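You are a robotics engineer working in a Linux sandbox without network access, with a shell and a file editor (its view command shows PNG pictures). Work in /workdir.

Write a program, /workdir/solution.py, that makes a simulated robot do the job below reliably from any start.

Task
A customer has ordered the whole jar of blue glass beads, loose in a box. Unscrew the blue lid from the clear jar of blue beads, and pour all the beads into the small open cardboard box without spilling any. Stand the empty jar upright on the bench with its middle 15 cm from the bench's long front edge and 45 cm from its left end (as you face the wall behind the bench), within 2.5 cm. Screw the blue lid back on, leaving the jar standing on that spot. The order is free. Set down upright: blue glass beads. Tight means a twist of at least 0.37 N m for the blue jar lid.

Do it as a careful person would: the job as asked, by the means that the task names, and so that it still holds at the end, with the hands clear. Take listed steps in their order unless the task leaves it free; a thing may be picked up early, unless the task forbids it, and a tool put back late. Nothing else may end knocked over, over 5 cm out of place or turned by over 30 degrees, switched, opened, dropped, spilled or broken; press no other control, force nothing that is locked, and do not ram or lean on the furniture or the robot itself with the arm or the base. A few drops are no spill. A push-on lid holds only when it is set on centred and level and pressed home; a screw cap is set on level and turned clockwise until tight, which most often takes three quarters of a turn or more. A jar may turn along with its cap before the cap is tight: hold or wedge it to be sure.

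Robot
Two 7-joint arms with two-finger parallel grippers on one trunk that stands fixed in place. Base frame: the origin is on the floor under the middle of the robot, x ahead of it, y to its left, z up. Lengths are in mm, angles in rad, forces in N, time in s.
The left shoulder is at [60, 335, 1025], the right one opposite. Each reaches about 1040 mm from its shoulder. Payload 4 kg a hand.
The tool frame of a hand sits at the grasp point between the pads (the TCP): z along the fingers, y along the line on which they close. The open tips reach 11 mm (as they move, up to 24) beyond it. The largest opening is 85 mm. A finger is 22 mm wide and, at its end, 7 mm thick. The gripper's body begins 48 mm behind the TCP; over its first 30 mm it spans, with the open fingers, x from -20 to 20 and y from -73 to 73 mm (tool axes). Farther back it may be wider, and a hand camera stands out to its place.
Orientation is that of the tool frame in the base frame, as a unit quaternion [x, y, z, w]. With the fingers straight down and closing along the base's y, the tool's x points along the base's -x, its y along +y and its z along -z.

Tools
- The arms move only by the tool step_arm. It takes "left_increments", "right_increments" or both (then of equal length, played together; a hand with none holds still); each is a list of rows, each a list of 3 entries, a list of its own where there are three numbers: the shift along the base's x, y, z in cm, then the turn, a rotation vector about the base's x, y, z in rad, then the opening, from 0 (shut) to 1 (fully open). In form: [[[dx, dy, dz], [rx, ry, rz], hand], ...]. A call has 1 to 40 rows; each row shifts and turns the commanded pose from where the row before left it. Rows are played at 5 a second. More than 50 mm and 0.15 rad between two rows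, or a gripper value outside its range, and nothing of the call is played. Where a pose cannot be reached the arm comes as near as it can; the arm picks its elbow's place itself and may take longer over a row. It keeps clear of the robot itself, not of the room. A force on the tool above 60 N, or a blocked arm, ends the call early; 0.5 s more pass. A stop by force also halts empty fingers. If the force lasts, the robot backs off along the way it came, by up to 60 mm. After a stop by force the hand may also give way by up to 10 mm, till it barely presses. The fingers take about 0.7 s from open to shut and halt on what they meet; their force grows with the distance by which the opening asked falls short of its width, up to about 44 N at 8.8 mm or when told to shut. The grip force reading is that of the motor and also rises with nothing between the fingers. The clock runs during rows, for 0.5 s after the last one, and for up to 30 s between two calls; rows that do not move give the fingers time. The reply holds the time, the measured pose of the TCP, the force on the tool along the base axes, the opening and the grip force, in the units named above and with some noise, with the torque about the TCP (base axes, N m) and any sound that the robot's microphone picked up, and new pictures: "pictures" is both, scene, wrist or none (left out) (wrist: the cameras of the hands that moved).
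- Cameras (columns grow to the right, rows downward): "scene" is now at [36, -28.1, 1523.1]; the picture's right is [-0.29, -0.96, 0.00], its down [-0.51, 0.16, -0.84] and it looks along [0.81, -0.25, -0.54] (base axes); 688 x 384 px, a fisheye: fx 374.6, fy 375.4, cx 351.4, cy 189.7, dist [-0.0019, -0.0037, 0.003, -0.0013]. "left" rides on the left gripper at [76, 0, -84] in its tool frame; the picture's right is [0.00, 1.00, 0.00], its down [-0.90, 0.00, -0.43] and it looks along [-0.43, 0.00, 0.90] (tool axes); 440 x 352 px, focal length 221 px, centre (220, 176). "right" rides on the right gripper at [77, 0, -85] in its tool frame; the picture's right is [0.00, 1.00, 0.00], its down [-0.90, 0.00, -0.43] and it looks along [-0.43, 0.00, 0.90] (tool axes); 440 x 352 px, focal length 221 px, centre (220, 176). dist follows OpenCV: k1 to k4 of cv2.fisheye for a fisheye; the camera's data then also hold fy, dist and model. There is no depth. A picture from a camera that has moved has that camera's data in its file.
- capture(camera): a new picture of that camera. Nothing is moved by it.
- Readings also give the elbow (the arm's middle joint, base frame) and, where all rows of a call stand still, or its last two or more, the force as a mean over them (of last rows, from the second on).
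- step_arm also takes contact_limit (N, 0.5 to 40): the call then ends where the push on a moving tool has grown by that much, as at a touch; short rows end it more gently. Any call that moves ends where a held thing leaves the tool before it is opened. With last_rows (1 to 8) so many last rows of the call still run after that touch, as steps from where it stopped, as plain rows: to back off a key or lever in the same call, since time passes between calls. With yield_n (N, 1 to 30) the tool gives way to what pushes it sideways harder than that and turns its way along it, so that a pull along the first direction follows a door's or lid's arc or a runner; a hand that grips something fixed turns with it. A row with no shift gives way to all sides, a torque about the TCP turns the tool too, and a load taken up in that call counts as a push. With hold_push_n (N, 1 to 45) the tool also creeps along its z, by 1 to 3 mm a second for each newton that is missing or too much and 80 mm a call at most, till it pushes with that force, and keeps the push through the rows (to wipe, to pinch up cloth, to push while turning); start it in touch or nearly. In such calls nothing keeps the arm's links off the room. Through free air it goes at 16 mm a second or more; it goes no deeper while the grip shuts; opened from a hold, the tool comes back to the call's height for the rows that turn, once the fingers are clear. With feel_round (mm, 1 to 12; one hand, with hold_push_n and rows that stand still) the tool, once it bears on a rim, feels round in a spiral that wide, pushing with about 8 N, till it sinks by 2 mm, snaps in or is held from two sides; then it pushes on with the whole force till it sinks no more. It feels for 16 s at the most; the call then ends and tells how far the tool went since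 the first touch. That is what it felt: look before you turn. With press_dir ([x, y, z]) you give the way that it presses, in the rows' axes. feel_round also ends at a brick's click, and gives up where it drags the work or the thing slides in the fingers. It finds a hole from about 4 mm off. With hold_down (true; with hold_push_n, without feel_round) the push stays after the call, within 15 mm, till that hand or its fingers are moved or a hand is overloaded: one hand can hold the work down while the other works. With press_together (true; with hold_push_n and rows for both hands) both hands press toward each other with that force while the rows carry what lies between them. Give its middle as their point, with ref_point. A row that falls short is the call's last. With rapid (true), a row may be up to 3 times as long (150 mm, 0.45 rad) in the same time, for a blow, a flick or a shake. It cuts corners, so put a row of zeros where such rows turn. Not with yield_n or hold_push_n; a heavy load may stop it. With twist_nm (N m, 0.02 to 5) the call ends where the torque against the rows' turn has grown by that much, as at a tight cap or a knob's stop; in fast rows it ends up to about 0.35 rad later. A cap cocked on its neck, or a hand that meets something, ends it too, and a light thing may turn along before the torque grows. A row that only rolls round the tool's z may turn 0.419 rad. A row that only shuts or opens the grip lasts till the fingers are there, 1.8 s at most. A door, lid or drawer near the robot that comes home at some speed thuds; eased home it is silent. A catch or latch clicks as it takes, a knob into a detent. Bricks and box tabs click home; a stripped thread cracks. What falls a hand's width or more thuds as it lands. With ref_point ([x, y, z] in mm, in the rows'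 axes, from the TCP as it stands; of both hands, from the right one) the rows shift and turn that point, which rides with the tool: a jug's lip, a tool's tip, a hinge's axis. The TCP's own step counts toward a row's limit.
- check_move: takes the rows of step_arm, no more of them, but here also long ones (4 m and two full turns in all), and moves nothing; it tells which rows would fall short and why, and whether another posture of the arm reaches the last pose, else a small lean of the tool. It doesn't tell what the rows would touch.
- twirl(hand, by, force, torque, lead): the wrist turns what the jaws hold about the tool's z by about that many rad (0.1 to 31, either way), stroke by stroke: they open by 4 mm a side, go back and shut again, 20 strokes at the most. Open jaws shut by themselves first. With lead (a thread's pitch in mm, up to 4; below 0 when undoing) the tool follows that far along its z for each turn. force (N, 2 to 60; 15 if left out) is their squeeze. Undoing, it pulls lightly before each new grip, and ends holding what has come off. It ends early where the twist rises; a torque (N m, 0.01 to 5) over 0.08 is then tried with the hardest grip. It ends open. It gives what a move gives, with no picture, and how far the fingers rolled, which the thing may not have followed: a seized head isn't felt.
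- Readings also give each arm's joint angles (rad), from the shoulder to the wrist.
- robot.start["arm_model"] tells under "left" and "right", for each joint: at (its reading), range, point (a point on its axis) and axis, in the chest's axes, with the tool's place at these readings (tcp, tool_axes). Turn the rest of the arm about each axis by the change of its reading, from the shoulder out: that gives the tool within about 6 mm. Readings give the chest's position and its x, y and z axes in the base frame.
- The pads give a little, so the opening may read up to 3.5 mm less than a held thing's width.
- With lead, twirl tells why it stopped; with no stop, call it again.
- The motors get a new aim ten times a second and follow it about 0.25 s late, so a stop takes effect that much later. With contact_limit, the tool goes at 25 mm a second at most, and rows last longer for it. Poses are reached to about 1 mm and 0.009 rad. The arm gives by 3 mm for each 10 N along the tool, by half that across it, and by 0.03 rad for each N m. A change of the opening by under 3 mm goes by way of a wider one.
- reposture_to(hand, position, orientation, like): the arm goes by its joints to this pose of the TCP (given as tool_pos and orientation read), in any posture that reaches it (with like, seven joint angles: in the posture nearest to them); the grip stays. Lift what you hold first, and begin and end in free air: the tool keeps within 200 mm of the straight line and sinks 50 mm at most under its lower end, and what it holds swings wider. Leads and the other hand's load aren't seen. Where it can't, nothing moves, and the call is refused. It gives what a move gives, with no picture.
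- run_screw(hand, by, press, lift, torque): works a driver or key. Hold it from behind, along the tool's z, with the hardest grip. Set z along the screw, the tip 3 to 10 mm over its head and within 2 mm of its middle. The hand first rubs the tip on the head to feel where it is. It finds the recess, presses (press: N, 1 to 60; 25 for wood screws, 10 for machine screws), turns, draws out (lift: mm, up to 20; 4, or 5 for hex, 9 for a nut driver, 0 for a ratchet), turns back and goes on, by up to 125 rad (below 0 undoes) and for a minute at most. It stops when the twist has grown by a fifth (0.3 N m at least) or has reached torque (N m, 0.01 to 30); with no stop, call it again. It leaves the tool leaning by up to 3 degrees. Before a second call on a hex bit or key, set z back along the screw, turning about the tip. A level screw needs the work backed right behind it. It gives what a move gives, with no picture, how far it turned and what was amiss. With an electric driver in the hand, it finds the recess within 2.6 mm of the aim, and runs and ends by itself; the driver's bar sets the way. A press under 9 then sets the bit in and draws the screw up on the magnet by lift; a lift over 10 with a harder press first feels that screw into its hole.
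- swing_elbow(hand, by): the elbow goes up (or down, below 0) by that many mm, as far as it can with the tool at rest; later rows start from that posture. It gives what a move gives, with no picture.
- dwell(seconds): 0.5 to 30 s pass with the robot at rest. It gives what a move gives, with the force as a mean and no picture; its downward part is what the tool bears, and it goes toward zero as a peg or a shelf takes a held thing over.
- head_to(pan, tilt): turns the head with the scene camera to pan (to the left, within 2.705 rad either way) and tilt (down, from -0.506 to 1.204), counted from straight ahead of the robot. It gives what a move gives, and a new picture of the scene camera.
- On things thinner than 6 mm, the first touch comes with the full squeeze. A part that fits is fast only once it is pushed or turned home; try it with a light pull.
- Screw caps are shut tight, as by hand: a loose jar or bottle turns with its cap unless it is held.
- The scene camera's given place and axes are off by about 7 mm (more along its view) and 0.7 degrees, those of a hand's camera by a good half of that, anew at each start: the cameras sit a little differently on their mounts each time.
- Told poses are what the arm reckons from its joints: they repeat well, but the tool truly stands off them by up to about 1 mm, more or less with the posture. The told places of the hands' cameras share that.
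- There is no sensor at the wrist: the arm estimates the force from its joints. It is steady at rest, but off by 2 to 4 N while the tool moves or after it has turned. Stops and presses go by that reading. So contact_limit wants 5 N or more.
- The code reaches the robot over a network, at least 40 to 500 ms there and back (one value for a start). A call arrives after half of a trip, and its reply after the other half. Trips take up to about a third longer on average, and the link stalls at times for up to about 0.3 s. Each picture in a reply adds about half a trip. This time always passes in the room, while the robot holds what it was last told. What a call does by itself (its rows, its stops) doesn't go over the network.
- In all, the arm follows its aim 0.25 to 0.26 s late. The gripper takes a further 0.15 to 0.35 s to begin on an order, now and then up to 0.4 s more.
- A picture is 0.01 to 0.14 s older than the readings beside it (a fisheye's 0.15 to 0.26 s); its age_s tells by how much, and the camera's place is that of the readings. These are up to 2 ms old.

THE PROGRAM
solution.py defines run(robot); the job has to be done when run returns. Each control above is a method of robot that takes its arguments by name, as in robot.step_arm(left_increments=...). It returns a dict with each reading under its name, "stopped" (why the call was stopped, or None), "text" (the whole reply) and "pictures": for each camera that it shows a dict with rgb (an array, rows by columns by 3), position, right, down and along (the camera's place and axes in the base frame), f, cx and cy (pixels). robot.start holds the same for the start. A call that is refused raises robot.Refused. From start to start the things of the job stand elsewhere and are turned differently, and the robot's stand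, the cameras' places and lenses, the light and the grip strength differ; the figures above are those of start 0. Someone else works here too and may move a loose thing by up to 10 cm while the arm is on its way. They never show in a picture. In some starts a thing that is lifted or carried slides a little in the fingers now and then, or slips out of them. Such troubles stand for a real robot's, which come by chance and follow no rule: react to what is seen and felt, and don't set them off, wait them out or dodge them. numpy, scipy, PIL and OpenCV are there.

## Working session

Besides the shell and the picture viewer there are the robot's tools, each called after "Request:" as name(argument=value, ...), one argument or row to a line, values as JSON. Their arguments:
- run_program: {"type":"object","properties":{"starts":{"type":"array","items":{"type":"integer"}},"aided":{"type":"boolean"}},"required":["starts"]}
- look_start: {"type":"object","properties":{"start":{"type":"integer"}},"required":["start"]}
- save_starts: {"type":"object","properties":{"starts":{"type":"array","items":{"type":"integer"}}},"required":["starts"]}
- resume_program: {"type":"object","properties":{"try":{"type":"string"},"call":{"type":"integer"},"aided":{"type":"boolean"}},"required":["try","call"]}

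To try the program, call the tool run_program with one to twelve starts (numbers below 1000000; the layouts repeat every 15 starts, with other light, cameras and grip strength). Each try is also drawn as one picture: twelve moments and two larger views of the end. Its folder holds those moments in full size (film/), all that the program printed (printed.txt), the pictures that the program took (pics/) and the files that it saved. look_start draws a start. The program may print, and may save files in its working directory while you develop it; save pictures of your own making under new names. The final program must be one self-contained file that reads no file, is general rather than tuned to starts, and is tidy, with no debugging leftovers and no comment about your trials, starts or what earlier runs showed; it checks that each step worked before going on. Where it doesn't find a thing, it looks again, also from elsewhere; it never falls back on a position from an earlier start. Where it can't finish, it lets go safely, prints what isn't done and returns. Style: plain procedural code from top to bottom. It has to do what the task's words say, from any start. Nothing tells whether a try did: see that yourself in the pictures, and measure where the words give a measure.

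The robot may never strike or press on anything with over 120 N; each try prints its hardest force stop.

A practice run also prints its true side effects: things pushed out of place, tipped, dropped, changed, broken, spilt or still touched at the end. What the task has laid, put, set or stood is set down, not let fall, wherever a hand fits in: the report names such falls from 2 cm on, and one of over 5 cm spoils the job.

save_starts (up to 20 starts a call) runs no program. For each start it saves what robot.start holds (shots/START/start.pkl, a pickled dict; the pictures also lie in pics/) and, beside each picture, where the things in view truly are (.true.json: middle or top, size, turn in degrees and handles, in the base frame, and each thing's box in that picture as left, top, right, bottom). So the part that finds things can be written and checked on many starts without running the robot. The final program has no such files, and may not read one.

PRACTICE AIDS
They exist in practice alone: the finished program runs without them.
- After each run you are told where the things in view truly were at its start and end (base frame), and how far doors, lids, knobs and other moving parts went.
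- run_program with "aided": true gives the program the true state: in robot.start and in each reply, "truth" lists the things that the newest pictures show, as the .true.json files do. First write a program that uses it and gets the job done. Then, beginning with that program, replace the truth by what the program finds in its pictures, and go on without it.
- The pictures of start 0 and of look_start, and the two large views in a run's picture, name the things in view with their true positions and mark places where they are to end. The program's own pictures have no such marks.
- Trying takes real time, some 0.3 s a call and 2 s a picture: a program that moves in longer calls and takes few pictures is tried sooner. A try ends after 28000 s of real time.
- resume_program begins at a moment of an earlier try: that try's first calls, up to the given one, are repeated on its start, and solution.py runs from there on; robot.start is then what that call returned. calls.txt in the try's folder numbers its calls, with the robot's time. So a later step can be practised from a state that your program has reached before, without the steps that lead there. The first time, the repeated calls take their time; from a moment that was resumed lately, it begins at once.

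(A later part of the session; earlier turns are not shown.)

```bash
cd /workdir; cat w/d_job.py
```

```text
# --------------------------------------------------------------------------------------------------- the bench

def on_bench(rig, offset):
    """The place at an offset from the bench's front left corner."""
    corner, yaw = rig["bench"]
    return corner + (offset[0] * heading(yaw) + offset[1] * heading(yaw + np.pi / 2))[:2]


def survey(rig):
    """Find the bench's corner, the box and the jar."""
    for hand in ("left", "right"):
        go_ready(rig, hand)
    rig["bench"] = search(rig, "left", find_corner, "the bench's corner")
    dbg("bench", *rig["bench"])
    search_box(rig)
    search_jar(rig, "left")
    choose_work_spot(rig)


def choose_work_spot(rig):
    """A spot near the front edge that both hands reach, well to the left of the box."""
    rig["work"] = np.array([min(on_bench(rig, (100.0, -300.0))[0], WORK_REACH),
                            np.clip(rig["box"][1] + 250, 290.0, 340.0)])


def sight_corner(rig):
    """Place the bench's corner exactly, from straight above its front edge."""
    for inset in (230.0, 150.0, 70.0):
        swing_to(rig, "left", np.r_[on_bench(rig, (-35.0, -inset)), BENCH + 260], tool_frame(0.0, 1.12))
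        found = find_corner(look(rig, "left"))
        if found is not None and apart(found[0], rig["bench"][0]) < 50:
            rig["bench"] = found
            dbg("bench", *rig["bench"])
            return


def search_box(rig):
    rig["box"] = search(rig, "right", lambda p: find_box(p, on_bench(rig, (160.0, -750.0)), 450), "the box")


def sight_box(rig):
    """Place the box from close above it, with the empty right hand; how far it is from where it was."""
    before = rig["box"]
    for _ in range(4):
        frame = tool_frame(bearing("right", rig["box"]), 0.85)
        swing_to(rig, "right", np.r_[rig["box"], BENCH + 60] - 200 * frame[:, 2], frame)
        box = find_box(look(rig, "right"), rig["box"], 120)
        if box is None:
            search_box(rig)
            continue
        moved, rig["box"] = apart(box, rig["box"]), box
        if moved < 40:
            return apart(box, before)
    raise RuntimeError("the box cannot be made out from near by")


# ----------------------------------------------------------------------------------------------------- the jar

def spot_jar(rig, picture, centre, reach):
    """The foot of the standing jar within reach of a point, or None."""
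    top = find_round(picture, rig["top"], centre, reach)
    return None if top is None else at_height(picture, top, BENCH + rig["top"]["top"])[:2]


def search_jar(rig, hand):
    rig["jar"] = search(rig, hand, lambda p: spot_jar(rig, p, on_bench(rig, (170.0, -480.0)), 330), "the upright jar")


def search_jar_near(rig, hand):
    """Look for the jar from close above the bench round its last place, and then all over the bench."""
    for offset in ((0, 0), (0, -110), (-60, 70), (80, 0)):
        swing_to(rig, hand, *grip_pose(hand, rig["jar"] + offset, STAND_OFF, 130.0))
        jar = spot_jar(rig, look(rig, hand), rig["jar"] + offset, 130)
        if jar is not None:
            rig["jar"] = jar
            return
    search_jar(rig, hand)


def jar_is_there(rig, hand, tolerance):
    """Look for the jar where it was; if it is elsewhere, back the hand away, note its new place and say False."""
    jar = spot_jar(rig, look(rig, hand), rig["jar"], 130)
    dbg("jar", jar, rig["jar"])
    there = jar is not None and apart(jar, rig["jar"]) < tolerance
    if not there:
        withdraw(rig, hand)
    if jar is None:
        search_jar_near(rig, hand)
    else:
        rig["jar"] = jar
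    return there


def grip_pose(hand, jar, grip, back=0.0):
    """The tool's pose for a side grip on a jar that stands at a place, or that far back from it."""
    pitch, height = grip
    frame = tool_frame(bearing(hand, jar), pitch)
    return np.r_[jar, BENCH + height] - (back + 6 * np.sin(pitch)) * frame[:, 2], frame


def withdraw(rig, hand):
    """Take the open hand back and up from a side grip, if it is down at the jar's height."""
    place = pose(rig, hand)[0]
    if place[2] < BENCH + 125:
        line = heading(bearing(hand, place))[:2]
        centre = place[:2] + line * np.clip((rig["jar"] - place[:2]) @ line, 0, 60)
        travel(rig, hand, *grip_pose(hand, centre, (CARRY_GRIP[0], 50.0), 65.0), 15.0)
        swing_to(rig, hand, *grip_pose(hand, centre, STAND_OFF, 130.0))


def grip_jar(rig, hand, grip):
    """Take the standing jar in a side grip, looking again at each step of the way in; False if that failed."""
    release(rig, hand)
    stages = [(CARRY_GRIP, 65.0, 20.0), (CARRY_GRIP, 30.0, 12.0), (grip, 0.0, 10.0)]
    gaps = [np.linalg.norm(grip_pose(hand, rig["jar"], stage, back)[0] - pose(rig, hand)[0])
            for stage, back, _ in stages]
    if min(gaps) > 30:
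        withdraw(rig, hand)
        swing_to(rig, hand, *grip_pose(hand, rig["jar"], STAND_OFF, 130.0))
        if not jar_is_there(rig, hand, 25):
            return False
    for stage, back, step in stages[0 if min(gaps) > 30 else np.argmin(gaps):]:
        travel(rig, hand, *grip_pose(hand, rig["jar"], stage, back), step)
        if not jar_is_there(rig, hand, 12):
            return False
    if apart(grip_pose(hand, rig["jar"], grip)[0], pose(rig, hand)[0]) > 2:
        travel(rig, hand, *grip_pose(hand, rig["jar"], grip), 5.0)
    set_fingers(rig, hand, 0.0)
    place, frame = pose(rig, hand)
    picture = look(rig, hand)
    seen = find_round(picture, rig["top"], rig["jar"], 24)
    if seen is None or abs(width(rig, hand) - 2 * JAR_RADIUS) > 4.5:
        release(rig, hand)
        withdraw(rig, hand)
        return False
    top = at_height(picture, seen, BENCH + rig["top"]["top"])
    top -= (top - place) @ frame[:, 1] * frame[:, 1]
    trim_camera(rig, hand, seen, top)
    rig["jar"] = top[:2]
    rig["held"] = {"hand": hand, "foot": (np.r_[top[:2], BENCH] - place) @ frame, "axis": UP @ frame}
    return True


def release(rig, hand):
    if rig["opening"][hand] < 1:
        set_fingers(rig, hand, 1.0)
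    rig["held"] = None


def jar_foot(rig):
    place, frame = pose(rig, rig["held"]["hand"])
    return place + frame @ rig["held"]["foot"]


def feel_jar(rig):
    """Measure anew how the jar sits in the hand, as it may slide there; False if it has slipped out."""
    held, part = rig["held"], rig["top"]
    if width(rig, held["hand"]) < 30:
        return False
    place, frame = pose(rig, held["hand"])
    axis = frame @ held["axis"]
    ahead = np.cross(axis, frame[:, 1])
    top, axis = fit_held(look(rig, held["hand"]), part, jar_foot(rig) + (part["top"] - 12) * axis, axis,
                         [24 * axis, 12 * ahead], 0.25 * ahead)
    if top is not None:
        held.update(foot=(top - part["top"] * axis - place) @ frame, axis=axis @ frame)
    rig["jar"] = jar_foot(rig)[:2]
    dbg("held", held["foot"], held["axis"] * 57.3)
    return True


def grip_is_sound(rig):
    """Whether the fingers are still on the jar's straight wall."""
    held = rig["held"]
    return -held["foot"] @ held["axis"] < 54 and width(rig, held["hand"]) > 2 * JAR_RADIUS - 4.5


def upright_pose(rig, spot, lift):
    """The tool's pose that has the held jar upright, with its foot that far above a spot on the bench."""
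    held = rig["held"]
    frame = tool_frame(bearing(held["hand"], spot), max(np.arctan2(-held["axis"][2], held["axis"][0]), 0.05))
    return np.r_[spot, BENCH + lift] - frame @ held["foot"], frame


def carry(rig, spot):
    """Carry the jar low over the bench to above a spot; False if it has to be gripped anew on the way.

    A jar that has slid in the fingers is taken only so far that it can be set down clear of the box.
    """
    hand = rig["held"]["hand"]
    start = jar_foot(rig)[:2]
    stops = np.linspace(start, spot, int(apart(start, spot) / 130) + 2)
    near_box = [apart(stop, rig["box"]) < BOX_MARGIN[hand] for stop in stops]
    leaving = apart(spot, rig["box"]) > apart(start, rig["box"])
    for i, stop in enumerate(stops):
        if not (grip_is_sound(rig) or (leaving and near_box[max(i - 1, 0)])):
            return False
        high = any(near_box[max(i - 1, 0):i + 2])
        glide(rig, hand, *upright_pose(rig, stop, BOX_HEIGHT + 9 if high else 14.0), 15.0 if i else 6.0)
        if not feel_jar(rig):
            return False
    return grip_is_sound(rig)


def set_down(rig):
    """Stand the jar on the bench below it, if the hand still has it, and open the fingers."""
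    hand = rig["held"]["hand"]
    for _ in range(3):
        if width(rig, hand) < 30:
            break
        glide(rig, hand, *upright_pose(rig, jar_foot(rig)[:2], -0.7), 5.0, contact_limit=10)
        if not feel_jar(rig) or jar_foot(rig)[2] < BENCH + 2:
            break
    release(rig, hand)


def bring_jar(rig, hand, spot, tolerance):
    """Stand the jar on a spot, and see that it is there; the open hand stays round it."""
    for _ in range(10):
        if grip_jar(rig, hand, CARRY_GRIP):
            carry(rig, spot)
            set_down(rig)
            if jar_is_there(rig, hand, 12) and apart(rig["jar"], spot) < tolerance:
                return
    raise RuntimeError("the jar could not be stood where it is wanted")


def hold_on_work_spot(rig, grip):
    """Have the right hand hold the jar while it stands on the work spot."""
    for _ in range(6):
        if apart(rig["jar"], rig["work"]) > WORK_TOLERANCE:
            bring_jar(rig, "right", rig["work"], WORK_TOLERANCE - 3)
        if grip_jar(rig, "right", grip) and apart(rig["jar"], rig["work"]) <= WORK_TOLERANCE:
            return
    raise RuntimeError("the jar could not be held on the work spot")


def fetch_jar(rig):
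    """Bring the jar to the work spot, and learn from its lid where both hand cameras truly sit."""
    for height in (145.0, 130.0, 138.0, 124.0):
        bring_jar(rig, "left", rig["work"], WORK_TOLERANCE - 3)
        withdraw(rig, "left")
        travel(rig, "left", np.r_[rig["jar"] - [20, 0], BENCH + 165], tool_frame(0.0, np.pi / 2))
        travel(rig, "left", np.r_[rig["jar"], BENCH + height])
        if calibrate_left(rig) and calibrate_right(rig):
            return
        go_ready(rig, "right")
        lift_left(rig)
        search_jar(rig, "left")
    raise RuntimeError("the lid cannot be made out from above")


def calibrate_left(rig):
    """The upright left hand sees the lid from two opposite sides, so that its camera's error cancels."""
    seen = []
    for yaw in (np.pi / 2, 0.0, LID_YAW):
        turn_wrist(rig, yaw)
        seen.append(find_round(look(rig, "left"), CAP, rig["jar"], 30))
    if any(top is None for top in seen):
        return False
    middle = np.r_[(seen[0] + seen[2])[:2] / 2, BENCH + CAP["top"]]
    if apart(seen[1] - middle, np.cross(UP, seen[2] - middle)) > 3:
        return False
    trim_camera(rig, "left", seen[2], middle)
    rig["jar"] = middle[:2]
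    return True


def calibrate_right(rig):
    """The right camera sees the lid together with the left one, which is exact by now."""
    travel(rig, "left", np.r_[rig["jar"] + [0, CAMERA_OUT], LID_HOVER])
    for move, stage, back in ((swing_to, STAND_OFF, 130.0), (travel, CARRY_GRIP, 65.0)):
        move(rig, "right", *grip_pose("right", rig["jar"], stage, back))
        exact, seen = (find_round(look(rig, hand), CAP, rig["jar"], 30) for hand in ("left", "right"))
        if exact is None or seen is None or apart(exact, rig["jar"]) > 3:
            return False
        trim_camera(rig, "right", seen, np.r_[rig["jar"], BENCH + CAP["top"]])
    return True


def lift_left(rig):
    """Take the upright, empty left hand up from the work spot."""
    travel(rig, "left", pose(rig, "left")[0] + [-40, 0, 45])
    turn_wrist(rig, 0.0)


# ----------------------------------------------------------------------------------------------------- the lid

def twirl(rig, **options):
    rig["now"] = rig["robot"].twirl(hand="left", force=30, **options)
    rig["aim"]["left"] = pose(rig, "left")
    return rig["now"]["stopped"] or ""


def has_lid(rig):
    return rig["opening"]["left"] == 0 and abs(width(rig, "left") - 2 * LID["radius"]) < 5


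def left_to_height(rig, height, step, **options):
    glide(rig, "left", np.r_[aim(rig, "left")[0][:2], height], step=step, **options)


def watch_jar(rig):
    """Raise the left hand, put its camera straight over the jar and take a picture."""
    if pose(rig, "left")[0][2] < LID_HOVER - 3:
        left_to_height(rig, LID_HOVER, 12.0)
    glide(rig, "left", np.r_[rig["jar"] + [0, CAMERA_OUT], LID_HOVER], step=15.0)
    turn_wrist(rig, LID_YAW)
    return look(rig, "left")


def undo_lid(rig, top):
    """Grip the lid on the held jar and turn it off its thread."""
    set_fingers(rig, "left", LID_OPENING)
    travel(rig, "left", np.r_[top[:2], LID_HOVER], tool_frame(LID_YAW, np.pi / 2), 20.0)
    left_to_height(rig, BENCH + CAP["top"] + LID_GRIP, 5.0, contact_limit=10)
    for _ in range(2):
        if "come off" in twirl(rig, by=-12.0, lead=-THREAD_PITCH):
            break
    rig["opening"]["left"] = 0.0 if width(rig, "left") < 2 * LID["radius"] + 4 else LID_OPENING


def unscrew(rig):
    """Take the lid off the jar, and keep it in the left hand."""
    for _ in range(4):
        hold_on_work_spot(rig, LEVEL_GRIP)
        top = find_round(watch_jar(rig), CAP, rig["jar"], 20)
        if top is not None:
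            rig.setdefault("shut height", top[2])
            undo_lid(rig, top)
        if find_round(watch_jar(rig), RING, rig["jar"], 20) is not None:
            rig["top"] = RING
            return secure_lid(rig)
    raise RuntimeError("the lid did not come off")


def park_lid(rig):
    """Hold the lid just above the bench, out of the right hand's way."""
    place = pose(rig, "left")[0]
    if apart(place, rig["work"] + PARKING) > 10:
        left_to_height(rig, LID_HOVER, 12.0)
        glide(rig, "left", np.r_[rig["work"] + PARKING, LID_HOVER], step=20.0)
        place = pose(rig, "left")[0]
    if place[2] > BENCH + 40:
        left_to_height(rig, BENCH + 36, 15.0)


def lay_lid_down(rig):
    park_lid(rig)
    left_to_height(rig, BENCH + LID["top"] + LID_GRIP + 2, 4.0, contact_limit=6)
    set_fingers(rig, "left", LID_OPENING)


def feel_lid(rig):
    """The middle of the held lid's top, if it sits squarely in the left hand; else None."""
    if not has_lid(rig):
        return None
    place, frame = pose(rig, "left")
    x, y, z = frame.T
    top, axis = fit_held(look(rig, "left"), LID, place + LID_GRIP * z, -z, [9 * x, 2 * y, 12 * z], 0.15 * x)
    if top is None:
        return None
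    offset = (top - place) @ frame
    dbg("lid", offset, axis @ frame * 57.3)
    square = abs(offset[0]) < 3 and offset[2] < LID_GRIP + 8 and abs(axis @ x) < 0.02
    return top - offset[1] * y if square else None


def search_lid(rig):
    """Look for the lid on the bench, from several places round the work spot."""
    left_to_height(rig, LID_HOVER + 15, 15.0)
    turn_wrist(rig, LID_YAW)
    for offset in (PARKING, (-25.0, CAMERA_OUT), (-40.0, 220.0)):
        travel(rig, "left", np.r_[rig["work"] + offset, LID_HOVER + 15])
        lid = find_round(look(rig, "left"), LID, rig["work"] + offset, 200)
        if lid is not None:
            return lid
    raise RuntimeError("the lid is nowhere to be seen")


def secure_lid(rig):
    """Have the lid squarely in the left hand; if need be grip it anew on the bench, facing away from the jar."""
    for _ in range(5):
        if feel_lid(rig) is not None:
            return
        if has_lid(rig):
            lay_lid_down(rig)
        set_fingers(rig, "left", LID_OPENING)
        lid = search_lid(rig)
        x, y = lid[:2] - rig["jar"]
        turn_wrist(rig, np.clip(np.arctan2(y, x), -2.4, 2.4))
        for height in (LID_HOVER + 15, BENCH + 50):
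            travel(rig, "left", np.r_[lid[:2], height], step=20.0)
            lid = find_round(look(rig, "left"), LID, lid[:2], 120)
            if lid is None or apart(lid, pose(rig, "left")[0]) > 8:
                break
        else:
            glide(rig, "left", np.r_[lid[:2], BENCH + LID["top"] + LID_GRIP + 2], step=5.0, contact_limit=10)
            set_fingers(rig, "left", 0.0)
            left_to_height(rig, BENCH + 36, 5.0)
    raise RuntimeError("the lid could not be picked up")


def seat_lid(rig):
    """Set the held lid over the jar's neck and press it on; False if it has not sunk on to the thread."""
    ring, lid = find_round(watch_jar(rig), RING, rig["jar"], 20), feel_lid(rig)
    dbg("ring from left", ring, rig["jar"])
    if ring is None or lid is None:
        return False
    home = ring + (CAP["top"] - RING["top"]) * UP + pose(rig, "left")[0] - lid
    glide(rig, "left", np.r_[home[:2], LID_HOVER], step=12.0)
    glide(rig, "left", home + 8 * UP, step=4.0, contact_limit=8)
    for options in ({}, {"feel_round": 4}):
        follow(rig, "left", [], rest=10, hold_push_n=6, **options)
        dbg("seated", pose(rig, "left")[0] - home)
        if has_lid(rig) and pose(rig, "left")[0][2] < home[2] + 6.5:
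            return True
    return False


def screw_on(rig):
    """Set the lid on the held jar, turn it tight and see that it sits as low as it did at first."""
    for _ in range(5):
        secure_lid(rig)
        if seat_lid(rig):
            if pose(rig, "left")[0][2] < rig["shut height"] + LID_GRIP:
                set_fingers(rig, "left", LID_OPENING)
                left_to_height(rig, rig["shut height"] + LID_GRIP + THREAD_PITCH, 3.0)
            tight = "torque asked" in twirl(rig, by=12.0, lead=THREAD_PITCH, torque=LID_TWIST)
            turned = rig["now"]["fingers rolled"]
            rig["opening"]["left"] = LID_OPENING
            top = find_round(watch_jar(rig), CAP, rig["jar"], 20)
            dbg("closed", top, rig["shut height"])
            if tight and turned > 2.5 and top is not None and top[2] < rig["shut height"] + 2:
                rig["top"] = CAP
                return
            if top is not None:
                undo_lid(rig, top)
        watch_jar(rig)
        hold_on_work_spot(rig, LEVEL_GRIP)
    raise RuntimeError("the lid did not go on tight")


# ---------------------------------------------------------------------------------------------------- the pour

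def pour_pose(rig, roll):
    """The tool's pose at a roll, with the jar's lip over the box and all parts just above its rim."""
    frame = tool_frame(bearing("right", rig["box"]), np.interp(roll, (2.15, 2.85), (0.42, 0.25)), roll)
    foot, axis = frame @ rig["held"]["foot"], frame @ rig["held"]["axis"]
    downhill = unit(axis[2] * axis - UP)
    lip = foot + JAR_HEIGHT * axis + NECK_RADIUS * downhill
    wall = [foot + height * axis + JAR_RADIUS * downhill for height in (0.0, 72.0)]
    lowest = min(np.min(HAND_POINTS @ frame[2]), lip[2], wall[0][2], wall[1][2])
    place = rig["box"] - 16 * unit(axis[:2]) - lip[:2]
    return np.r_[place, BENCH + BOX_HEIGHT + 5 - lowest], frame


def roll_to(rig, first, last, step):
    """Roll the jar over the box between two angles in degrees; False if it is no longer held well."""
    rolls = np.radians(np.linspace(first, last, int(abs(last - first) / step) + 2))
    follow(rig, "right", [pour_pose(rig, roll) for roll in rolls], 15.0)
    return feel_jar(rig) and grip_is_sound(rig)


def pour(rig, trusted):
    """Take the jar to the box, tip it out and bring it back; False if the box is not seen where it was."""
    yaw = bearing("right", rig["box"]) - 0.35
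    beside, view = (rig["box"] + (left * heading(yaw + np.pi / 2) - back * heading(yaw))[:2]
                    for left, back in ((115, 40), (95, 60)))
    box_stays = True
    if carry(rig, beside):
        glide(rig, "right", np.r_[view, BENCH + 115], tool_frame(yaw, 0.7, 0.8), 15.0)
        box = None if trusted else find_box(look(rig, "right"), rig["box"], 110, holding=True)
        box_stays = trusted or (box is not None and apart(box, rig["box"]) < 12)
        if box_stays and feel_jar(rig) and roll_to(rig, 60, 85, 4.0):
            rig["pours"] += 1
            follow(rig, "right", [pour_pose(rig, roll) for roll in np.radians(np.arange(86, 166, 1.3))], rest=6)
            roll_to(rig, 165, 45, 5.0)
        if feel_jar(rig):
            glide(rig, "right", *upright_pose(rig, beside, BOX_HEIGHT + 12), 12.0)
    if feel_jar(rig):
        carry(rig, rig["work"])
    set_down(rig)
    return box_stays


def empty_jar(rig):
    """Pour until the jar, back on the work spot, shows no bead."""
    doubted = False
    for _ in range(6):
        park_lid(rig)
        release(rig, "right")
        trusted = rig["pours"] > 0
        if not trusted:
            withdraw(rig, "right")
            trusted = sight_box(rig) < 6 and doubted
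            choose_work_spot(rig)
            park_lid(rig)
        hold_on_work_spot(rig, POUR_GRIP)
        doubted = not pour(rig, trusted)
        if rig["pours"]:
            hold_on_work_spot(rig, LEVEL_GRIP)
            secure_lid(rig)
            picture = watch_jar(rig)
            ring = find_round(picture, RING, rig["jar"], 20)
            if ring is not None and not beads_seen(picture, ring):
                return
    raise RuntimeError("beads are left in the jar")


# ----------------------------------------------------------------------------------------------------- the job

def stand_on_spot(rig):
    """Stand the closed jar on its spot, and see it there with the hands clear."""
    release(rig, "right")
    withdraw(rig, "right")
    go_ready(rig, "right")
    lift_left(rig)
    sight_corner(rig)
    spot = on_bench(rig, SPOT_FROM_CORNER)
    for _ in range(3):
        bring_jar(rig, "left", spot, 7.0)
        withdraw(rig, "left")
        if jar_is_there(rig, "left", 5.0):
            return go_ready(rig, "left")
    raise RuntimeError("the jar does not stay on its spot")


def let_go(rig):
    """Put down whatever is held and raise the hands."""
    if rig["held"]:
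        hand = rig["held"]["hand"]
        if feel_jar(rig) and jar_foot(rig)[2] > BENCH + 4:
            carry(rig, rig["work"])
            set_down(rig)
        release(rig, hand)
        withdraw(rig, hand)
    if has_lid(rig):
        lay_lid_down(rig)
    for hand in ("left", "right"):
        place = pose(rig, hand)[0]
        glide(rig, hand, np.r_[place[:2], max(place[2], BENCH + 150)])


def run(robot):
    rig = {"robot": robot, "now": robot.start, "opening": {"left": 1.0, "right": 1.0},
           "trim": {"left": np.zeros(3), "right": np.zeros(3)}, "top": CAP, "held": None, "pours": 0}
    rig["aim"] = {hand: pose(rig, hand) for hand in ("left", "right")}
    steps = [("find the jar and the box", survey), ("fetch the jar", fetch_jar), ("unscrew the lid", unscrew),
             ("pour the beads into the box", empty_jar), ("screw the lid back on", screw_on),
             ("stand the jar on its spot", stand_on_spot)]
    for index, (_, step) in enumerate(steps):
        try:
            step(rig)
        except (RuntimeError, robot.Refused) as trouble:
            print(f"Stopped: {trouble}. Not done: {'; '.join(name for name, _ in steps[index:])}.")
            try:
                let_go(rig)
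            except (RuntimeError, robot.Refused) as further:
                print(f"The hands could not be cleared: {further}.")
            return
    print("Done: the jar is poured out into the box, closed and on its spot.")
```

```bash
cd /workdir; python3 w/lt.py 016_start79 44 160; cat w/lt.py w/lg.py; ls runs | tail -15
```

```text
#44 81.2 hold_on_work_spot>grip_jar>tr | r [720.1,251.1,839.0] w85.3 J[764,291,806]/-142/0 L[764,291,849]/-142/0
 fit 0.87657183 [764.24 290.4 856.34] [ 0. 0. 57.3]
 jar [764.21 290.38] [764.15 290.28]
#46 83.2 hold_on_work_spot>grip_jar>tr | r [742.5,271.2,821.0] w85.3 J[764,291,806]/-142/0 L[764,291,849]/-142/0
 fit 0.89902294 [764.32 290.32 856.26] [ 0. 0. 57.3]
 jar [764.25 290.26] [764.21 290.38]
#48 85.5 hold_on_work_spot>grip_jar>tr | r [764.1,290.7,816.3] w85.3 J[764,291,806]/-142/0 L[764,291,849]/-142/0
 fit 0.9994854 [765.46 291.24 856.21] [ 0. 0. 57.3]
 jar [765.46 291.24] [764.25 290.26]
#50 87.9 hold_on_work_spot>grip_jar>set_fingers | r [764.0,290.6,815.9] w55.1 J[765,291,806]/-142/0 L[765,291,849]/-142/0
 fit 0.9982685 [765.58 291.18 856.33] [ 0. 0. 57.3]
 trim right [-3.13 1.97 -0.46]
#52 89.5 unscrew>watch_jar>gl | l [764.8,368.2,889.6] w84.7 J[764,291,806]/-142/0 L[764,291,849]/-142/0
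 fit 0.9953928 [764.17 291.35 855.85] [ 0. 0. 57.3]
#54 91.6 unscrew>undo_lid>set_fingers | l [764.8,368.0,889.7] w67.9 J[764,291,806]/-142/0 L[764,291,849]/-142/0
#55 93.3 unscrew>undo_lid>tr | l [764.3,291.3,890.3] w67.9 J[765,291,806]/-142/0 L[765,291,849]/-142/0
#56 95.4 undo_lid>left_to_height>gl contact_limit=10 | l [763.6,291.4,863.2] F[0.9,-0.7,-3.0] w67.9 J[765,291,806]/-142/0 L[765,291,849]/-142/0
#57 132.6 twirl unscrew>undo_lid>twirl force=30 by=-12.0 lead=-3.0 | l [764.1,291.7,873.0] F[2.1,-1.5,-3.3] w46.7 STOP it has come off its thread and is still held ; fingers rolled: -7.522 ; strokes: 4 J[765,291,806]/-142/0 L[764,
#58 133.9 watch_jar>left_to_height>gl | l [764.0,291.4,890.3] w46.7 J[765,291,806]/-142/0 L[764,291,875]/-70/0
#59 136.0 unscrew>watch_jar>gl | l [765.1,367.3,890.6] w46.7 J[764,291,806]/-142/0 L[765,367,875]/-70/0
#60 145.0 unscrew>watch_jar>turn_wrist | l [765.4,367.5,890.8] w46.4 J[764,291,806]/-142/0 L[765,368,887]/40/1
#61 145.9 unscrew>watch_jar>turn_wrist | l [765.4,367.4,890.6] w46.4 J[764,291,806]/-142/0 L[765,368,887]/40/1
 fit 0.91237164 [764.29 291.4 837.87] [ 0. 0. 57.3]
 fit 0.92681295 [764.75 368.19 892.32] [ 0. 0. 57.3]
 fit 0.9206341 [764.74 368.24 891.97] [ 0. -1.14 57.29]
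 lid [-0.79 0.65 -1.72] [ 0. 0. -57.3]
#64 148.0 park_lid>left_to_height>gl | l [765.4,367.4,890.6] w46.4 J[764,291,806]/-142/0 L[765,368,887]/40/1
#65 149.9 empty_jar>park_lid>gl | l [739.1,449.7,891.5] w46.4 J[764,291,806]/-142/0 L[739,450,888]/40/0
#66 152.2 park_lid>left_to_height>gl | l [739.1,450.0,796.9] w46.4 J[764,291,806]/-142/0 L[739,450,800]/40/0
#67 154.1 empty_jar>release>set_fingers | r [764.0,290.6,815.9] w85.3 J[764,291,806]/-142/0 L[739,450,800]/40/0
#68 156.0 empty_jar>withdraw>tr | r [720.7,252.0,844.3] w85.3 J[764,291,806]/-142/0 L[739,450,800]/40/0
#69 158.2 reposture_to empty_jar>withdraw>swing_to | r [691.9,226.9,896.7] w85.3 J[764,291,806]/-142/0 L[739,450,800]/40/0
#70 160.3 reposture_to empty_jar>sight_box>swing_to | r [665.7,-25.4,970.3] w85.3 J[764,291,806]/-142/0 L[739,450,800]/40/0
 box 0.6715262 [779.17 32.95]
#72 163.1 reposture_to hold_on_work_spot>grip_jar>swing_to | r [691.4,226.8,896.3] w85.3 J[764,291,806]/-142/0 L[739,451,800]/40/0
 fit 0.8196782 [764.38 290.98 837.35] [ 0. 0. 57.3]
 jar [763.88 290.53] [765.17 291.64]
#74 165.3 hold_on_work_spot>grip_jar>tr | r [720.0,250.7,839.3] w85.3 J[764,291,806]/-142/0 L[739,450,800]/40/0
 fit 0.8992224 [764.54 291.14 837.82] [ 0. 0. 57.3]
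 jar [763.93 290.6 ] [763.88 290.53]
#76 167.4 hold_on_work_spot>grip_jar>tr | r [741.8,271.0,821.2] w85.3 J[764,291,806]/-142/0 L[739,450,800]/40/0
 fit 0.904232 [764.31 291.1 837.9 ] [ 0. 0. 57.3]
 jar [763.74 290.6 ] [763.93 290.6 ]
#78 169.7 hold_on_work_spot>grip_jar>tr | r [763.3,290.0,804.8] w85.3 J[764,291,806]/-142/0 L[739,450,800]/40/0
 fit 0.9732811 [765.07 291.86 837.84] [ 0. 0. 57.3]
 jar [765.07 291.86] [763.74 290.6 ]
#80 172.2 hold_on_work_spot>grip_jar>set_fingers | r [762.6,289.7,804.7] w55.1 J[764,291,807]/-142/0 L[739,450,800]/40/0
 fit 0.9724654 [764.52 291.37 837.96] [ 0. 0. 57.3]
 trim right [-2.11 2. -0.64]
#82 175.0 pour>carry>gl | r [762.2,289.1,843.0] w55.1 J[763,290,845]/-142/0 L[739,450,800]/40/0
 fit 0.9682419 [764.43 290.96 877.51] [ 0.08 0.03 57.3 ]
 fit 0.97232705 [763.98 290.57 877.99] [ 0.66 0.55 57.29]
 held [-43.3 0.16 10.62] [ 56.41 -0.11 -10.06]
#84 177.8 pour>carry>gl | r [743.3,215.0,843.5] w55.1 J[744,216,845]/-145/0 L[739,450,800]/40/0
 fit 0.88546383 [745.11 216.34 877.09] [ 0.1 -0. 57.3]
 fit 0.8542608 [745.5 216.66 876.7 ] [-0.23 -0.27 57.3 ]
 held [-44.32 0.16 10.14] [ 56.41 -0.11 -10.06]
#86 180.5 pour>carry>gl | r [723.3,140.8,844.1] w54.8 J[724,141,846]/-151/0 L[739,450,800]/40/0
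 fit 0.97443116 [724.71 141.75 879.06] [-0.08 -0.02 57.3 ]
 fit 0.97509974 [724.4 141.53 879.35] [ 0.28 0.24 57.3 ]
 held [-43.06 0.16 9.45] [ 56.41 -0.11 -10.06]
#88 184.5 empty_jar>pour>gl | r [707.8,120.0,874.4] w54.8 J[709,119,875]/171/50 L[739,450,800]/40/0
 box 0.48611027 [781.22 34.42]
 fit 0.8335 [722.1 97.39 895.12] [ 22.4 -38.18 36.38]
 fit 0.8077982 [722.41 97.77 894.39] [ 21.72 -38.16 36.82]
 held [-44.25 0.16 9.23] [ 56.41 -0.11 -10.06]
#91 189.7 empty_jar>pour>roll_to | r [755.1,94.8,839.3] w54.8 J[756,93,839]/-166/81 L[739,450,800]/40/0
 fit 0.4642384 [766.34 62.01 844.83] [ 19.17 -53.28 8.8 ]
 fit 0.5053198 [764.21 58.05 846.74] [ 22.25 -52.28 7.42]
 held [-44.25 0.16 9.23] [ 56.41 -0.11 -10.06]
#93 199.1 empty_jar>pour | r [781.5,74.5,846.6] w54.8 J[782,73,845]/-155/127 L[739,450,800]/40/0
#94 205.4 empty_jar>pour | r [788.7,51.2,870.8] w54.8 J[789,51,869]/-148/151 L[739,450,800]/40/0
#95 211.5 empty_jar>pour>roll_to | r [738.6,84.0,846.8] w54.8 J[740,83,848]/-166/45 L[739,450,800]/40/0
 fit 0.9142219 [754.41 64.42 871.3 ] [ 24.4 -32.37 40.5 ]
 fit 0.8805262 [753.96 63.79 871.99] [ 25.2 -32.08 40.24]
 held [-43.04 0.16 8.63] [ 56.41 -0.11 -10.06]
 fit 0.8262783 [754.12 64.3 871.41] [ 24.4 -32.37 40.5 ]
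 fit 0.79705906 [753.41 63.2 872.63] [ 25.78 -31.86 40.04]
 held [-43.07 0.16 8.31] [ 56.41 -0.11 -10.06]
#98 215.2 empty_jar>pour>gl | r [723.8,142.5,844.8] w54.8 J[725,143,847]/-151/1 L[739,451,800]/40/0
 fit 0.99507445 [725. 143.18 879.22] [-0.03 -0.17 57.3 ]
 fit 0.99535084 [725. 143.19 879.23] [-0.03 -0.18 57.3 ]
 held [-43.64 0.16 9.25] [ 56.41 -0.11 -10.06]
#100 217.0 pour>carry>gl | r [723.2,143.4,842.8] w54.8 J[724,144,845]/-151/1 L[739,450,800]/40/0
 fit 0.9981411 [724.53 144.12 877.94] [ 0. -0.26 57.3 ]
 fit 0.99803907 [724.56 144.14 877.92] [ 0.05 -0.23 57.3 ]
 held [-42.9 0.16 9.27] [ 56.41 -0.11 -10.06]
#102 219.6 pour>carry>gl | r [737.6,216.0,841.8] w54.8 J[738,217,844]/-148/0 L[739,450,800]/40/0
 fit 0.9985676 [738.35 216.45 876.7 ] [ 0.04 -0.09 57.3 ]
 fit 0.99866754 [738.27 216.38 876.8 ] [ 0.25 0.08 57.3 ]
 held [-43.26 0.16 8.61] [ 56.41 -0.11 -10.06]
#104 222.2 pour>carry>gl | r [752.5,290.6,842.2] w54.5 J[752,291,844]/-149/0 L[739,451,800]/40/0
 fit 0.9931057 [752.89 290.74 877.03] [ 0.32 0.09 57.3 ]
 fit 0.9930437 [752.81 290.67 877.14] [ 0.54 0.28 57.3 ]
 held [-43.45 0.16 7.95] [ 56.41 -0.11 -10.06]
#106 225.4 pour>set_down>gl contact_limit=10 | r [752.1,291.1,804.9] F[0.0,-0.3,3.5] w54.5 J[752,291,807]/-149/0 L[739,450,800]/40/0
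 fit 0.9866244 [752.58 291.38 839.45] [ 0.17 0.05 57.3 ]
 fit 0.9872631 [752.41 291.22 839.64] [ 0.5 0.34 57.3 ]
 held [-43.68 0.16 8.24] [ 56.41 -0.11 -10.06]
#108 228.1 set_down>release>set_fingers | r [752.2,291.2,802.7] w85.3 J[752,291,806]/-149/0 L[739,450,800]/40/0
#109 229.5 hold_on_work_spot>grip_jar>tr | r [750.9,291.4,814.9] w85.3 J[752,291,806]/-149/0 L[739,450,800]/40/0
 fit 0.98909265 [752.77 291.92 839.44] [ 0. 0. 57.3]
 jar [752.77 291.92] [752.35 291.31]
#111 232.0 hold_on_work_spot>grip_jar>set_fingers | r [751.4,291.4,815.5] w54.5 J[752,292,807]/-149/0 L[739,450,800]/40/0
 fit 0.9777716 [752.81 292.67 839.28] [ 0. 0. 57.3]
 trim right [-2.39 1.99 -0.64]
 fit 0.9770441 [738.54 450.28 806.02] [ 0. 0. 57.3]
 fit 0.9514454 [738.47 450.72 804.99] [ 0.01 -2.17 57.26]
 lid [-0.18 0.65 -8.92] [ 0. 0. -57.3]
#114 235.5 watch_jar>left_to_height>gl | l [738.9,450.2,891.3] w46.4 J[752,292,807]/-149/0 L[739,450,894]/40/0
#115 237.6 empty_jar>watch_jar>gl | l [753.1,368.5,890.7] w46.4 J[752,292,807]/-149/0 L[753,369,894]/40/0
 fit 0.9952793 [751.61 292.03 837.59] [ 0. 0. 57.3]
 beads 0
 fit 0.9599932 [752.61 369.08 899.64] [ 0.16 0. 57.3 ]
 fit 0.94805604 [752.59 369.32 899.16] [ 0.16 -0.83 57.29]
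 lid [-0.58 0.52 -8.94] [ 0. -0. -57.3]
#118 239.8 seat_lid>watch_jar>gl | l [753.1,368.6,891.1] w46.4 J[752,292,807]/-149/0 L[753,369,894]/40/0
 fit 0.99577695 [751.63 292.13 837.2 ] [ 0. 0. 57.3]
 fit 0.95395327 [752.54 369.22 899.66] [ 0. 0. 57.3]
 fit 0.9414617 [752.53 369.38 899.11] [ 0. -1.1 57.29]
 lid [-0.63 0.55 -8.56] [ 0. 0. -57.3]
 ring from left [751.63 292.13 837.2 ] [752.8 292.67]
#121 243.2 screw_on>seat_lid>gl | l [751.5,291.8,891.6] w46.4 J[752,292,807]/-149/0 L[751,292,895]/40/0
#122 245.9 screw_on>seat_lid>gl contact_limit=8 | l [751.2,291.3,855.3] F[0.2,1.6,1.0] w46.4 J[752,292,807]/-149/0 L[751,292,858]/40/0
#123 248.6 screw_on>seat_lid hold_push_n=6 | l [752.1,291.4,853.6] F[-3.2,2.3,5.5] w46.4 J[752,292,806]/-149/0 L[752,292,857]/40/0
 seated [ 0.47 -0.11 7.56]
#124 265.5 screw_on>seat_lid hold_push_n=6 feel_round=4 | l [748.6,292.1,853.1] F[4.2,1.4,4.3] w46.4 ; the left tool went since the first touch: [-3.4,0.9,-0.4] J[749,293,807]/-150/0 L[749,293,856]/41/1
 seated [-3.03 0.59 7.06]
#125 267.2 watch_jar>left_to_height>gl | l [745.3,293.5,883.7] w46.4 J[753,292,808]/-151/4 L[745,294,887]/41/1
#126 269.3 screw_on>watch_jar>gl | l [753.3,368.6,889.6] w46.4 J[753,292,808]/-151/4 L[753,369,893]/41/0
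#127 270.4 screw_on>watch_jar>turn_wrist | l [753.2,368.6,889.9] w46.4 J[753,292,808]/-151/4 L[753,369,893]/40/0
#129 272.6 grip_jar>release>set_fingers | r [751.7,291.4,815.4] w84.7 J[755,294,806]/-151/0 L[753,369,893]/40/0
#130 273.7 hold_on_work_spot>grip_jar>tr | r [752.0,292.7,815.1] w84.7 J[755,294,806]/-151/0 L[753,369,893]/40/0
 fit 0.98218477 [756.05 294.5 838.92] [ 0. 0. 57.3]
 jar [756.05 294.5 ] [752.8 292.67]
#132 275.3 hold_on_work_spot>grip_jar>tr | r [755.5,294.7,815.0] w84.7 J[755,294,806]/-151/0 L[753,369,893]/40/0
#133 277.2 hold_on_work_spot>grip_jar>set_fingers | r [755.2,294.6,815.2] w53.9 J[755,295,807]/-151/0 L[753,369,893]/40/0
 fit 0.9787861 [755.83 295.64 838.85] [ 0. 0. 57.3]
 trim right [-2.24 2.34 -0.64]
 fit 0.9563775 [752.85 369.34 898.05] [ 0.08 -0.08 57.3 ]
 fit 0.9430785 [752.86 369.47 897.47] [ 0.09 -1.43 57.28]
 lid [-0.65 0.45 -8.35] [ 0. 0. -57.3]
#136 279.3 seat_lid>watch_jar>gl | l [756.4,371.5,888.9] w46.4 J[755,295,807]/-151/0 L[756,372,892]/40/0
 fit 0.99732435 [754.96 294.83 837.48] [ 0. 0. 57.3]
 fit 0.9570594 [756.03 371.87 897.75] [ 0.08 -0.08 57.3 ]
 fit 0.9513316 [756.02 371.82 897.43] [ 0.09 -1.1 57.29]
 lid [-0.38 0.38 -8.85] [ 0. 0. -57.3]
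 ring from left [754.96 294.83 837.48] [756.06 295.38]
#139 282.6 screw_on>seat_lid>gl | l [755.5,293.8,889.8] w46.4 J[755,295,807]/-151/0 L[756,294,893]/39/0
#140 285.3 screw_on>seat_lid>gl contact_limit=8 | l [755.6,293.9,854.1] F[-0.8,2.7,2.0] w46.4 J[755,294,807]/-151/0 L[756,294,857]/39/0
#141 288.0 screw_on>seat_lid hold_push_n=6 | l [755.5,293.9,853.7] F[-2.0,3.0,6.4] w46.4 J[755,294,806]/-151/0 L[755,294,857]/39/0
 seated [ 0.55 -0.56 7.67]
#142 304.9 screw_on>seat_lid hold_push_n=6 feel_round=4 | l [751.8,295.4,853.1] F[4.2,0.3,3.2] w46.4 ; the left tool went since the first touch: [-3.6,1.4,-0.5] J[752,296,807]/-151/0 L[752,296,856]/40/1
 seated [-3.15 0.94 7.07]
#143 306.6 watch_jar>left_to_height>gl | l [748.1,296.8,883.7] w46.4 J[756,295,807]/-152/2 L[748,297,887]/40/0
#144 308.7 screw_on>watch_jar>gl | l [755.9,370.6,889.8] w46.4 J[756,295,807]/-152/2 L[756,371,893]/40/0
#145 309.8 screw_on>watch_jar>turn_wrist | l [756.0,370.4,890.1] w46.4 J[756,295,807]/-152/2 L[756,371,893]/39/0
#147 312.1 grip_jar>release>set_fingers | r [755.5,294.8,815.7] w85.3 J[757,296,806]/-152/0 L[756,371,893]/39/0
#148 313.1 hold_on_work_spot>grip_jar>tr | r [754.6,295.8,815.7] w85.3 J[757,296,806]/-152/0 L[756,371,893]/39/0
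 fit 0.9822418 [757.78 296.09 839.17] [ 0. 0. 57.3]
 jar [757.78 296.09] [756.06 295.38]
#150 314.8 hold_on_work_spot>grip_jar>tr | r [757.1,295.6,815.3] w85.3 J[757,296,806]/-152/0 L[756,371,893]/39/0
#151 316.7 hold_on_work_spot>grip_jar>set_fingers | r [756.9,295.7,815.3] w53.6 J[757,296,806]/-152/0 L[756,371,893]/39/0
 fit 0.97856635 [757.9 296.45 839.07] [ 0. 0. 57.3]
 trim right [-2.3 2.24 -0.64]
 fit 0.9572643 [755.6 371.35 898.65] [-0.08 -0.08 57.3 ]
 fit 0.94195 [755.64 371.67 898.09] [-0.08 -1.06 57.29]
 lid [-0.86 0.39 -8.54] [ 0. 0. -57.3]
#154 318.7 seat_lid>watch_jar>gl | l [757.6,371.8,890.2] w46.4 J[757,296,806]/-152/0 L[758,372,893]/39/0
 fit 0.99783707 [756.87 295.9 837.38] [ 0. 0. 57.3]
 fit 0.9580833 [757.37 372.24 898.59] [-0.08 -0.08 57.3 ]
 fit 0.9541445 [757.38 372.25 898.29] [-0.08 -0.81 57.29]
 lid [-0.46 0.22 -8.38] [ 0. 0. -57.3]
 ring from left [756.87 295.9 837.38] [757.83 296.53]
#157 322.0 screw_on>seat_lid>gl | l [757.5,295.1,890.5] w46.4 J[757,296,806]/-152/0 L[757,295,894]/40/0
#158 324.7 screw_on>seat_lid>gl contact_limit=8 | l [756.9,295.0,854.4] F[0.7,-0.2,2.4] w46.4 J[757,296,806]/-152/0 L[757,295,857]/40/0
#159 327.4 screw_on>seat_lid hold_push_n=6 | l [756.9,294.9,853.9] F[-1.1,-0.1,5.9] w46.4 J[757,296,806]/-152/0 L[757,295,857]/40/0
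 seated [ 0.01 -0.56 7.51]
#160 344.3 screw_on>seat_lid hold_push_n=6 feel_round=4 | l [756.8,297.4,852.9] F[1.4,-1.3,4.3] w46.4 ; the left tool went since the first touch: [-0.3,2.3,-0.7] J[757,298,806]/-152/0 L[757,298,856]/40/0
 seated [-0.09 1.94 6.51]
import sys,re
# compact view of a run's log: lt.py RUN [from to]
L=open(f'/workdir/runs/{sys.argv[1]}/log.txt').read().split('\n')
a,b=(int(sys.argv[2]),int(sys.argv[3])) if len(sys.argv)>2 else (0,9999)
n=0
for l in L:
    m=re.match(r'#(\d+)',l)
    if m: n=int(m.group(1))
    if not a<=n<=b or ' capture ' in l: continue
    l=l.replace('step_arm ','').replace('>travel>glide','>tr').replace('>glide','>gl').replace(', ',',')
    l=re.sub(r' F\[[^\]]*\]',lambda m:m.group(0) if 'STOP' in l or 'hold_push' in l or 'contact' in l else '',l)
    l=re.sub(r'(w[\d.]+)/[\d.]+',r'\1',l); l=re.sub(r' B\[.*','',l); l=re.sub(r' +',' ',l)
    l=re.sub(r'(\w+>)+(\w+>\w+>\w+)',r'\2',l)
    print(l[:230])

import pickle,cv2,numpy as np,glob,sys
def load(run):
    L=pickle.load(open(glob.glob(f'/workdir/runs/{run}/log.pkl')[0],'rb'))
    for e in L:
        for c,p in e['pics'].items(): p['rgb']=cv2.imdecode(p['rgb'],1)
    return L
def show(ims,cols,sc=1,out='/workdir/w/a.png'):
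    o=[]
    for t,im in ims:
        W,H=int(440*sc),int(352*sc)
        if im.ndim==2: im=np.dstack([im]*3)
        s=min(W/im.shape[1],H/im.shape[0]); im=cv2.resize(np.ascontiguousarray(im[:,:,::-1]),None,fx=s,fy=s,interpolation=cv2.INTER_CUBIC if s>1 else cv2.INTER_AREA)
        c=np.zeros((H,W,3),np.uint8); c[:im.shape[0],:im.shape[1]]=im[:H,:W]
        cv2.putText(c,str(t),(3,14),0,0.5,(0,255,255),1); o.append(c)
    while len(o)%cols: o.append(o[0]*0)
    cv2.imwrite(out,np.vstack([np.hstack(o[i:i+cols]) for i in range(0,len(o),cols)]))
if __name__=='__main__':
    L=load(sys.argv[1]); ns=[int(x) for x in sys.argv[4:]]
    show([(f"{e['n']} {c}",p['rgb']) for e in L if e['n'] in ns for c,p in e['pics'].items()],int(sys.argv[2]),float(sys.argv[3]))
015_start67
015_start68
015_start69
015_start71
015_start72
016_start75
016_start76
016_start77
016_start78
016_start79
016_start80
016_start83
016_start85
016_start88
016_start89
```

```bash
cd /workdir; for r in runs/01[2-6]_*; do echo -n "$(basename $r): "; grep -h "^ *lid \[" $r/log.txt | sed -E 's/ *lid \[ *([-0-9.]+) +([-0-9.]+) +([-0-9.]+) *\].*/\1,\3/' | tr '\n' ' '; echo -n " | "; grep -h "seated" $r/log.txt | sed -E 's/.* ([-0-9.]+) *\]/\1/' | tr '\n' ' '; echo; done; ls runs/016_start79; cat runs/016_start79/printed.txt | tail; python3 w/lt.py 016_start79 200 220
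```

```text
012_start36: 0.23,8.31 0.4,7.93 0.07,7.39 0.42,7.58  | 1.9 
012_start37: -1.55,10.85 -0.6,10.07 -1.53,7.61 -1.19,7.75  | 1.68 
012_start38: -0.86,8.57 -0.69,8.16 -1.07,8.13 -0.72,8.3  | 11. 2.8 
012_start39: -1.42,8.41 -1.25,8.48 -1.32,8.63 -1.24,8.5  | 2.54 
012_start41: -0.78,7.28 -0.25,6.81 -0.81,7.56 -0.71,7.34  | 9.09 0.79 
012_start42: -0.66,7.87 -0.53,7.92 -0.76,8.86 -0.83,8.48  | 2.83 
012_start44: -0.35,7.46 0.56,7.26 -0.39,7.82 -0.2,8.02  | 2.68 
012_start48: -0.66,2.27 0.,2.5 -0.47,2.79 -0.42,2.82  | -2.74 
013_start39:  | 
014_start51: 0.53,9.03 1.43,8.34 0.65,9.18 0.59,8.99  | 2.12 
014_start52: -2.31,12.1 -0.49,10.19 -0.18,9.86 -1.13,9.74 -0.94,10.46  | 10.51 2.21 
014_start53: -0.44,8.92  | 
014_start54: 0.9,8.38 0.44,8.73 -0.16,8.91 -1.49,12.36 -0.82,11.06  | 1.35 
014_start56: -1.19,9.04 -0.58,8.38 -1.47,9.02 -1.19,8.72  | 2.9 
014_start57: -0.45,8.38 -0.48,8.08 -0.63,8.48 -0.61,8.39  | 3.04 
015_start60: 0.46,8.6 1.,7.81 0.29,8.49 0.39,8.53  | 2.53 
015_start62:  | 
015_start66: -1.07,9.17 -0.96,8.48 -1.15,9.33 -1.13,9.36  | 0.95 
015_start67: -2.43,9.8 -0.43,10.23 -0.4,10.14 -0.29,10.19 -0.16,10.37  | 1.78 
015_start68: -0.85,8.25 -0.68,8.39 -1.11,8.34 -0.96,8.51  | 1.63 
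015_start69: -0.08,9.17 0.28,9.03 -0.25,9.45 -15.37,21.2 -0.9,11.37 -1.2,11.08  | 3.24 
015_start71: -1.16,8.38 -1.36,3.91 -1.47,4.06 -1.1,4.18  | 1.86 
015_start72: 0.14,7.74 0.35,8.02 0.15,8.19 0.22,8.07  | 11.08 2.88 
016_start75: -1.45,8.89 -0.71,8.48 -1.47,8.94 -1.36,9.12  | 3.02 
016_start76: -1.61,7.83 -1.08,7.07 -1.29,7.52 -1.16,7.53  | 1.96 
016_start77: -1.19,9.32 -0.34,15.62 -0.46,11.07 0.47,-4.66 0.26,-5.07  | 3.25 
016_start78: 0.6,9.15 0.95,8.87 0.4,9.11 0.4,9.1  | 3.27 
016_start79: -0.79,-1.72 -0.18,-8.92 -0.58,-8.94 -0.63,-8.56 -0.65,-8.35 -0.38,-8.85 -0.86,-8.54 -0.46,-8.38 -0.57,-8.25 -0.66,-8.43 -0.58,-8.22 -0.6,-8.24  | 7.56 7.06 7.67 7.07 7.51 6.51 7.5 6.8 7.29 6.59 
016_start80: 0.13,9.7 0.55,9.28 0.31,9.98 0.44,9.86  | 3.3 
016_start83: -2.02,8.62 -1.65,8.43 -1.8,8.94 -1.69,9.18  | 1.41 
016_start85: -2.06,8.81 -1.48,8.2 -2.47,8.91 -2.32,8.99  | 2.29 
016_start88: -0.94,-1.57 -1.03,-1.83 -1.35,-1.79 -0.99,-1.42  | 2.03 
016_start89: -1.37,9.05 -0.82,8.42 -1.07,8.43 -0.83,8.6  | 1.91 
calls.txt
film
film.png
log.pkl
log.txt
pics
printed.txt
solution.py
Stopped: the lid did not go on tight. Not done: screw the lid back on; stand the jar on its spot.
#200 419.7 hold_on_work_spot>grip_jar>tr | r [758.5,297.2,816.4] w85.3 J[758,296,806]/-152/0 L[759,374,892]/40/1
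 fit 0.98904836 [758.37 297.17 839.42] [ 0. 0. 57.3]
 jar [758.37 297.17] [758.45 296.72]
#202 422.6 hold_on_work_spot>grip_jar>set_fingers | r [758.7,296.7,816.4] w53.6 J[758,296,806]/-152/0 L[759,374,892]/40/1
 fit 0.98359025 [758.89 297.13 839.36] [ 0. 0. 57.3]
 trim right [-2.41 2.29 -0.64]
 fit 0.9862019 [759.05 297.01 838.97] [ 0. 0. 57.3]
 fit 0.988002 [758.81 296.8 839.18] [ 0.35 0.32 57.3 ]
 held [-56.43 -0. 0.47] [57.3 -0. 0. ]
#205 425.5 let_go>release>set_fingers | r [758.7,296.7,816.4] w85.3 J[758,296,806]/-152/0 L[759,374,892]/40/1
#206 427.4 let_go>withdraw>tr | r [715.7,257.6,843.4] w85.3 J[758,296,806]/-152/0 L[759,374,892]/39/1
#207 429.5 reposture_to let_go>withdraw>swing_to | r [686.0,230.7,896.3] w85.3 J[758,296,806]/-152/0 L[759,374,892]/39/1
#208 430.6 park_lid>left_to_height>gl | l [758.7,373.2,889.2] w46.4 J[758,296,806]/-152/0 L[759,374,892]/39/1
#209 432.3 lay_lid_down>park_lid>gl | l [738.8,450.1,889.1] w46.4 J[758,296,806]/-152/0 L[739,451,892]/40/1
#210 434.6 park_lid>left_to_height>gl | l [738.7,450.2,795.1] w46.4 J[758,296,806]/-152/0 L[739,451,798]/40/1
#211 436.3 lay_lid_down>left_to_height>gl contact_limit=6 | l [738.8,450.1,783.7] F[-2.3,0.4,-0.4] w46.4 J[758,296,806]/-152/0 L[739,450,787]/40/1
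#212 438.2 let_go>lay_lid_down>set_fingers | l [738.9,450.2,783.9] w67.9 J[758,296,806]/-152/0 L[738,458,767]/41/0
#213 440.5 let_go>gl | l [738.9,450.5,910.1] w67.9 J[758,296,806]/-152/0 L[738,458,767]/41/0
#214 441.6 let_go>gl | r [686.2,230.9,909.9] w85.3 J[758,296,806]/-152/0 L[738,458,767]/41/0
grep: runs/013_start39/log.txt: No such file or directory
grep: runs/013_start39/log.txt: No such file or directory
```

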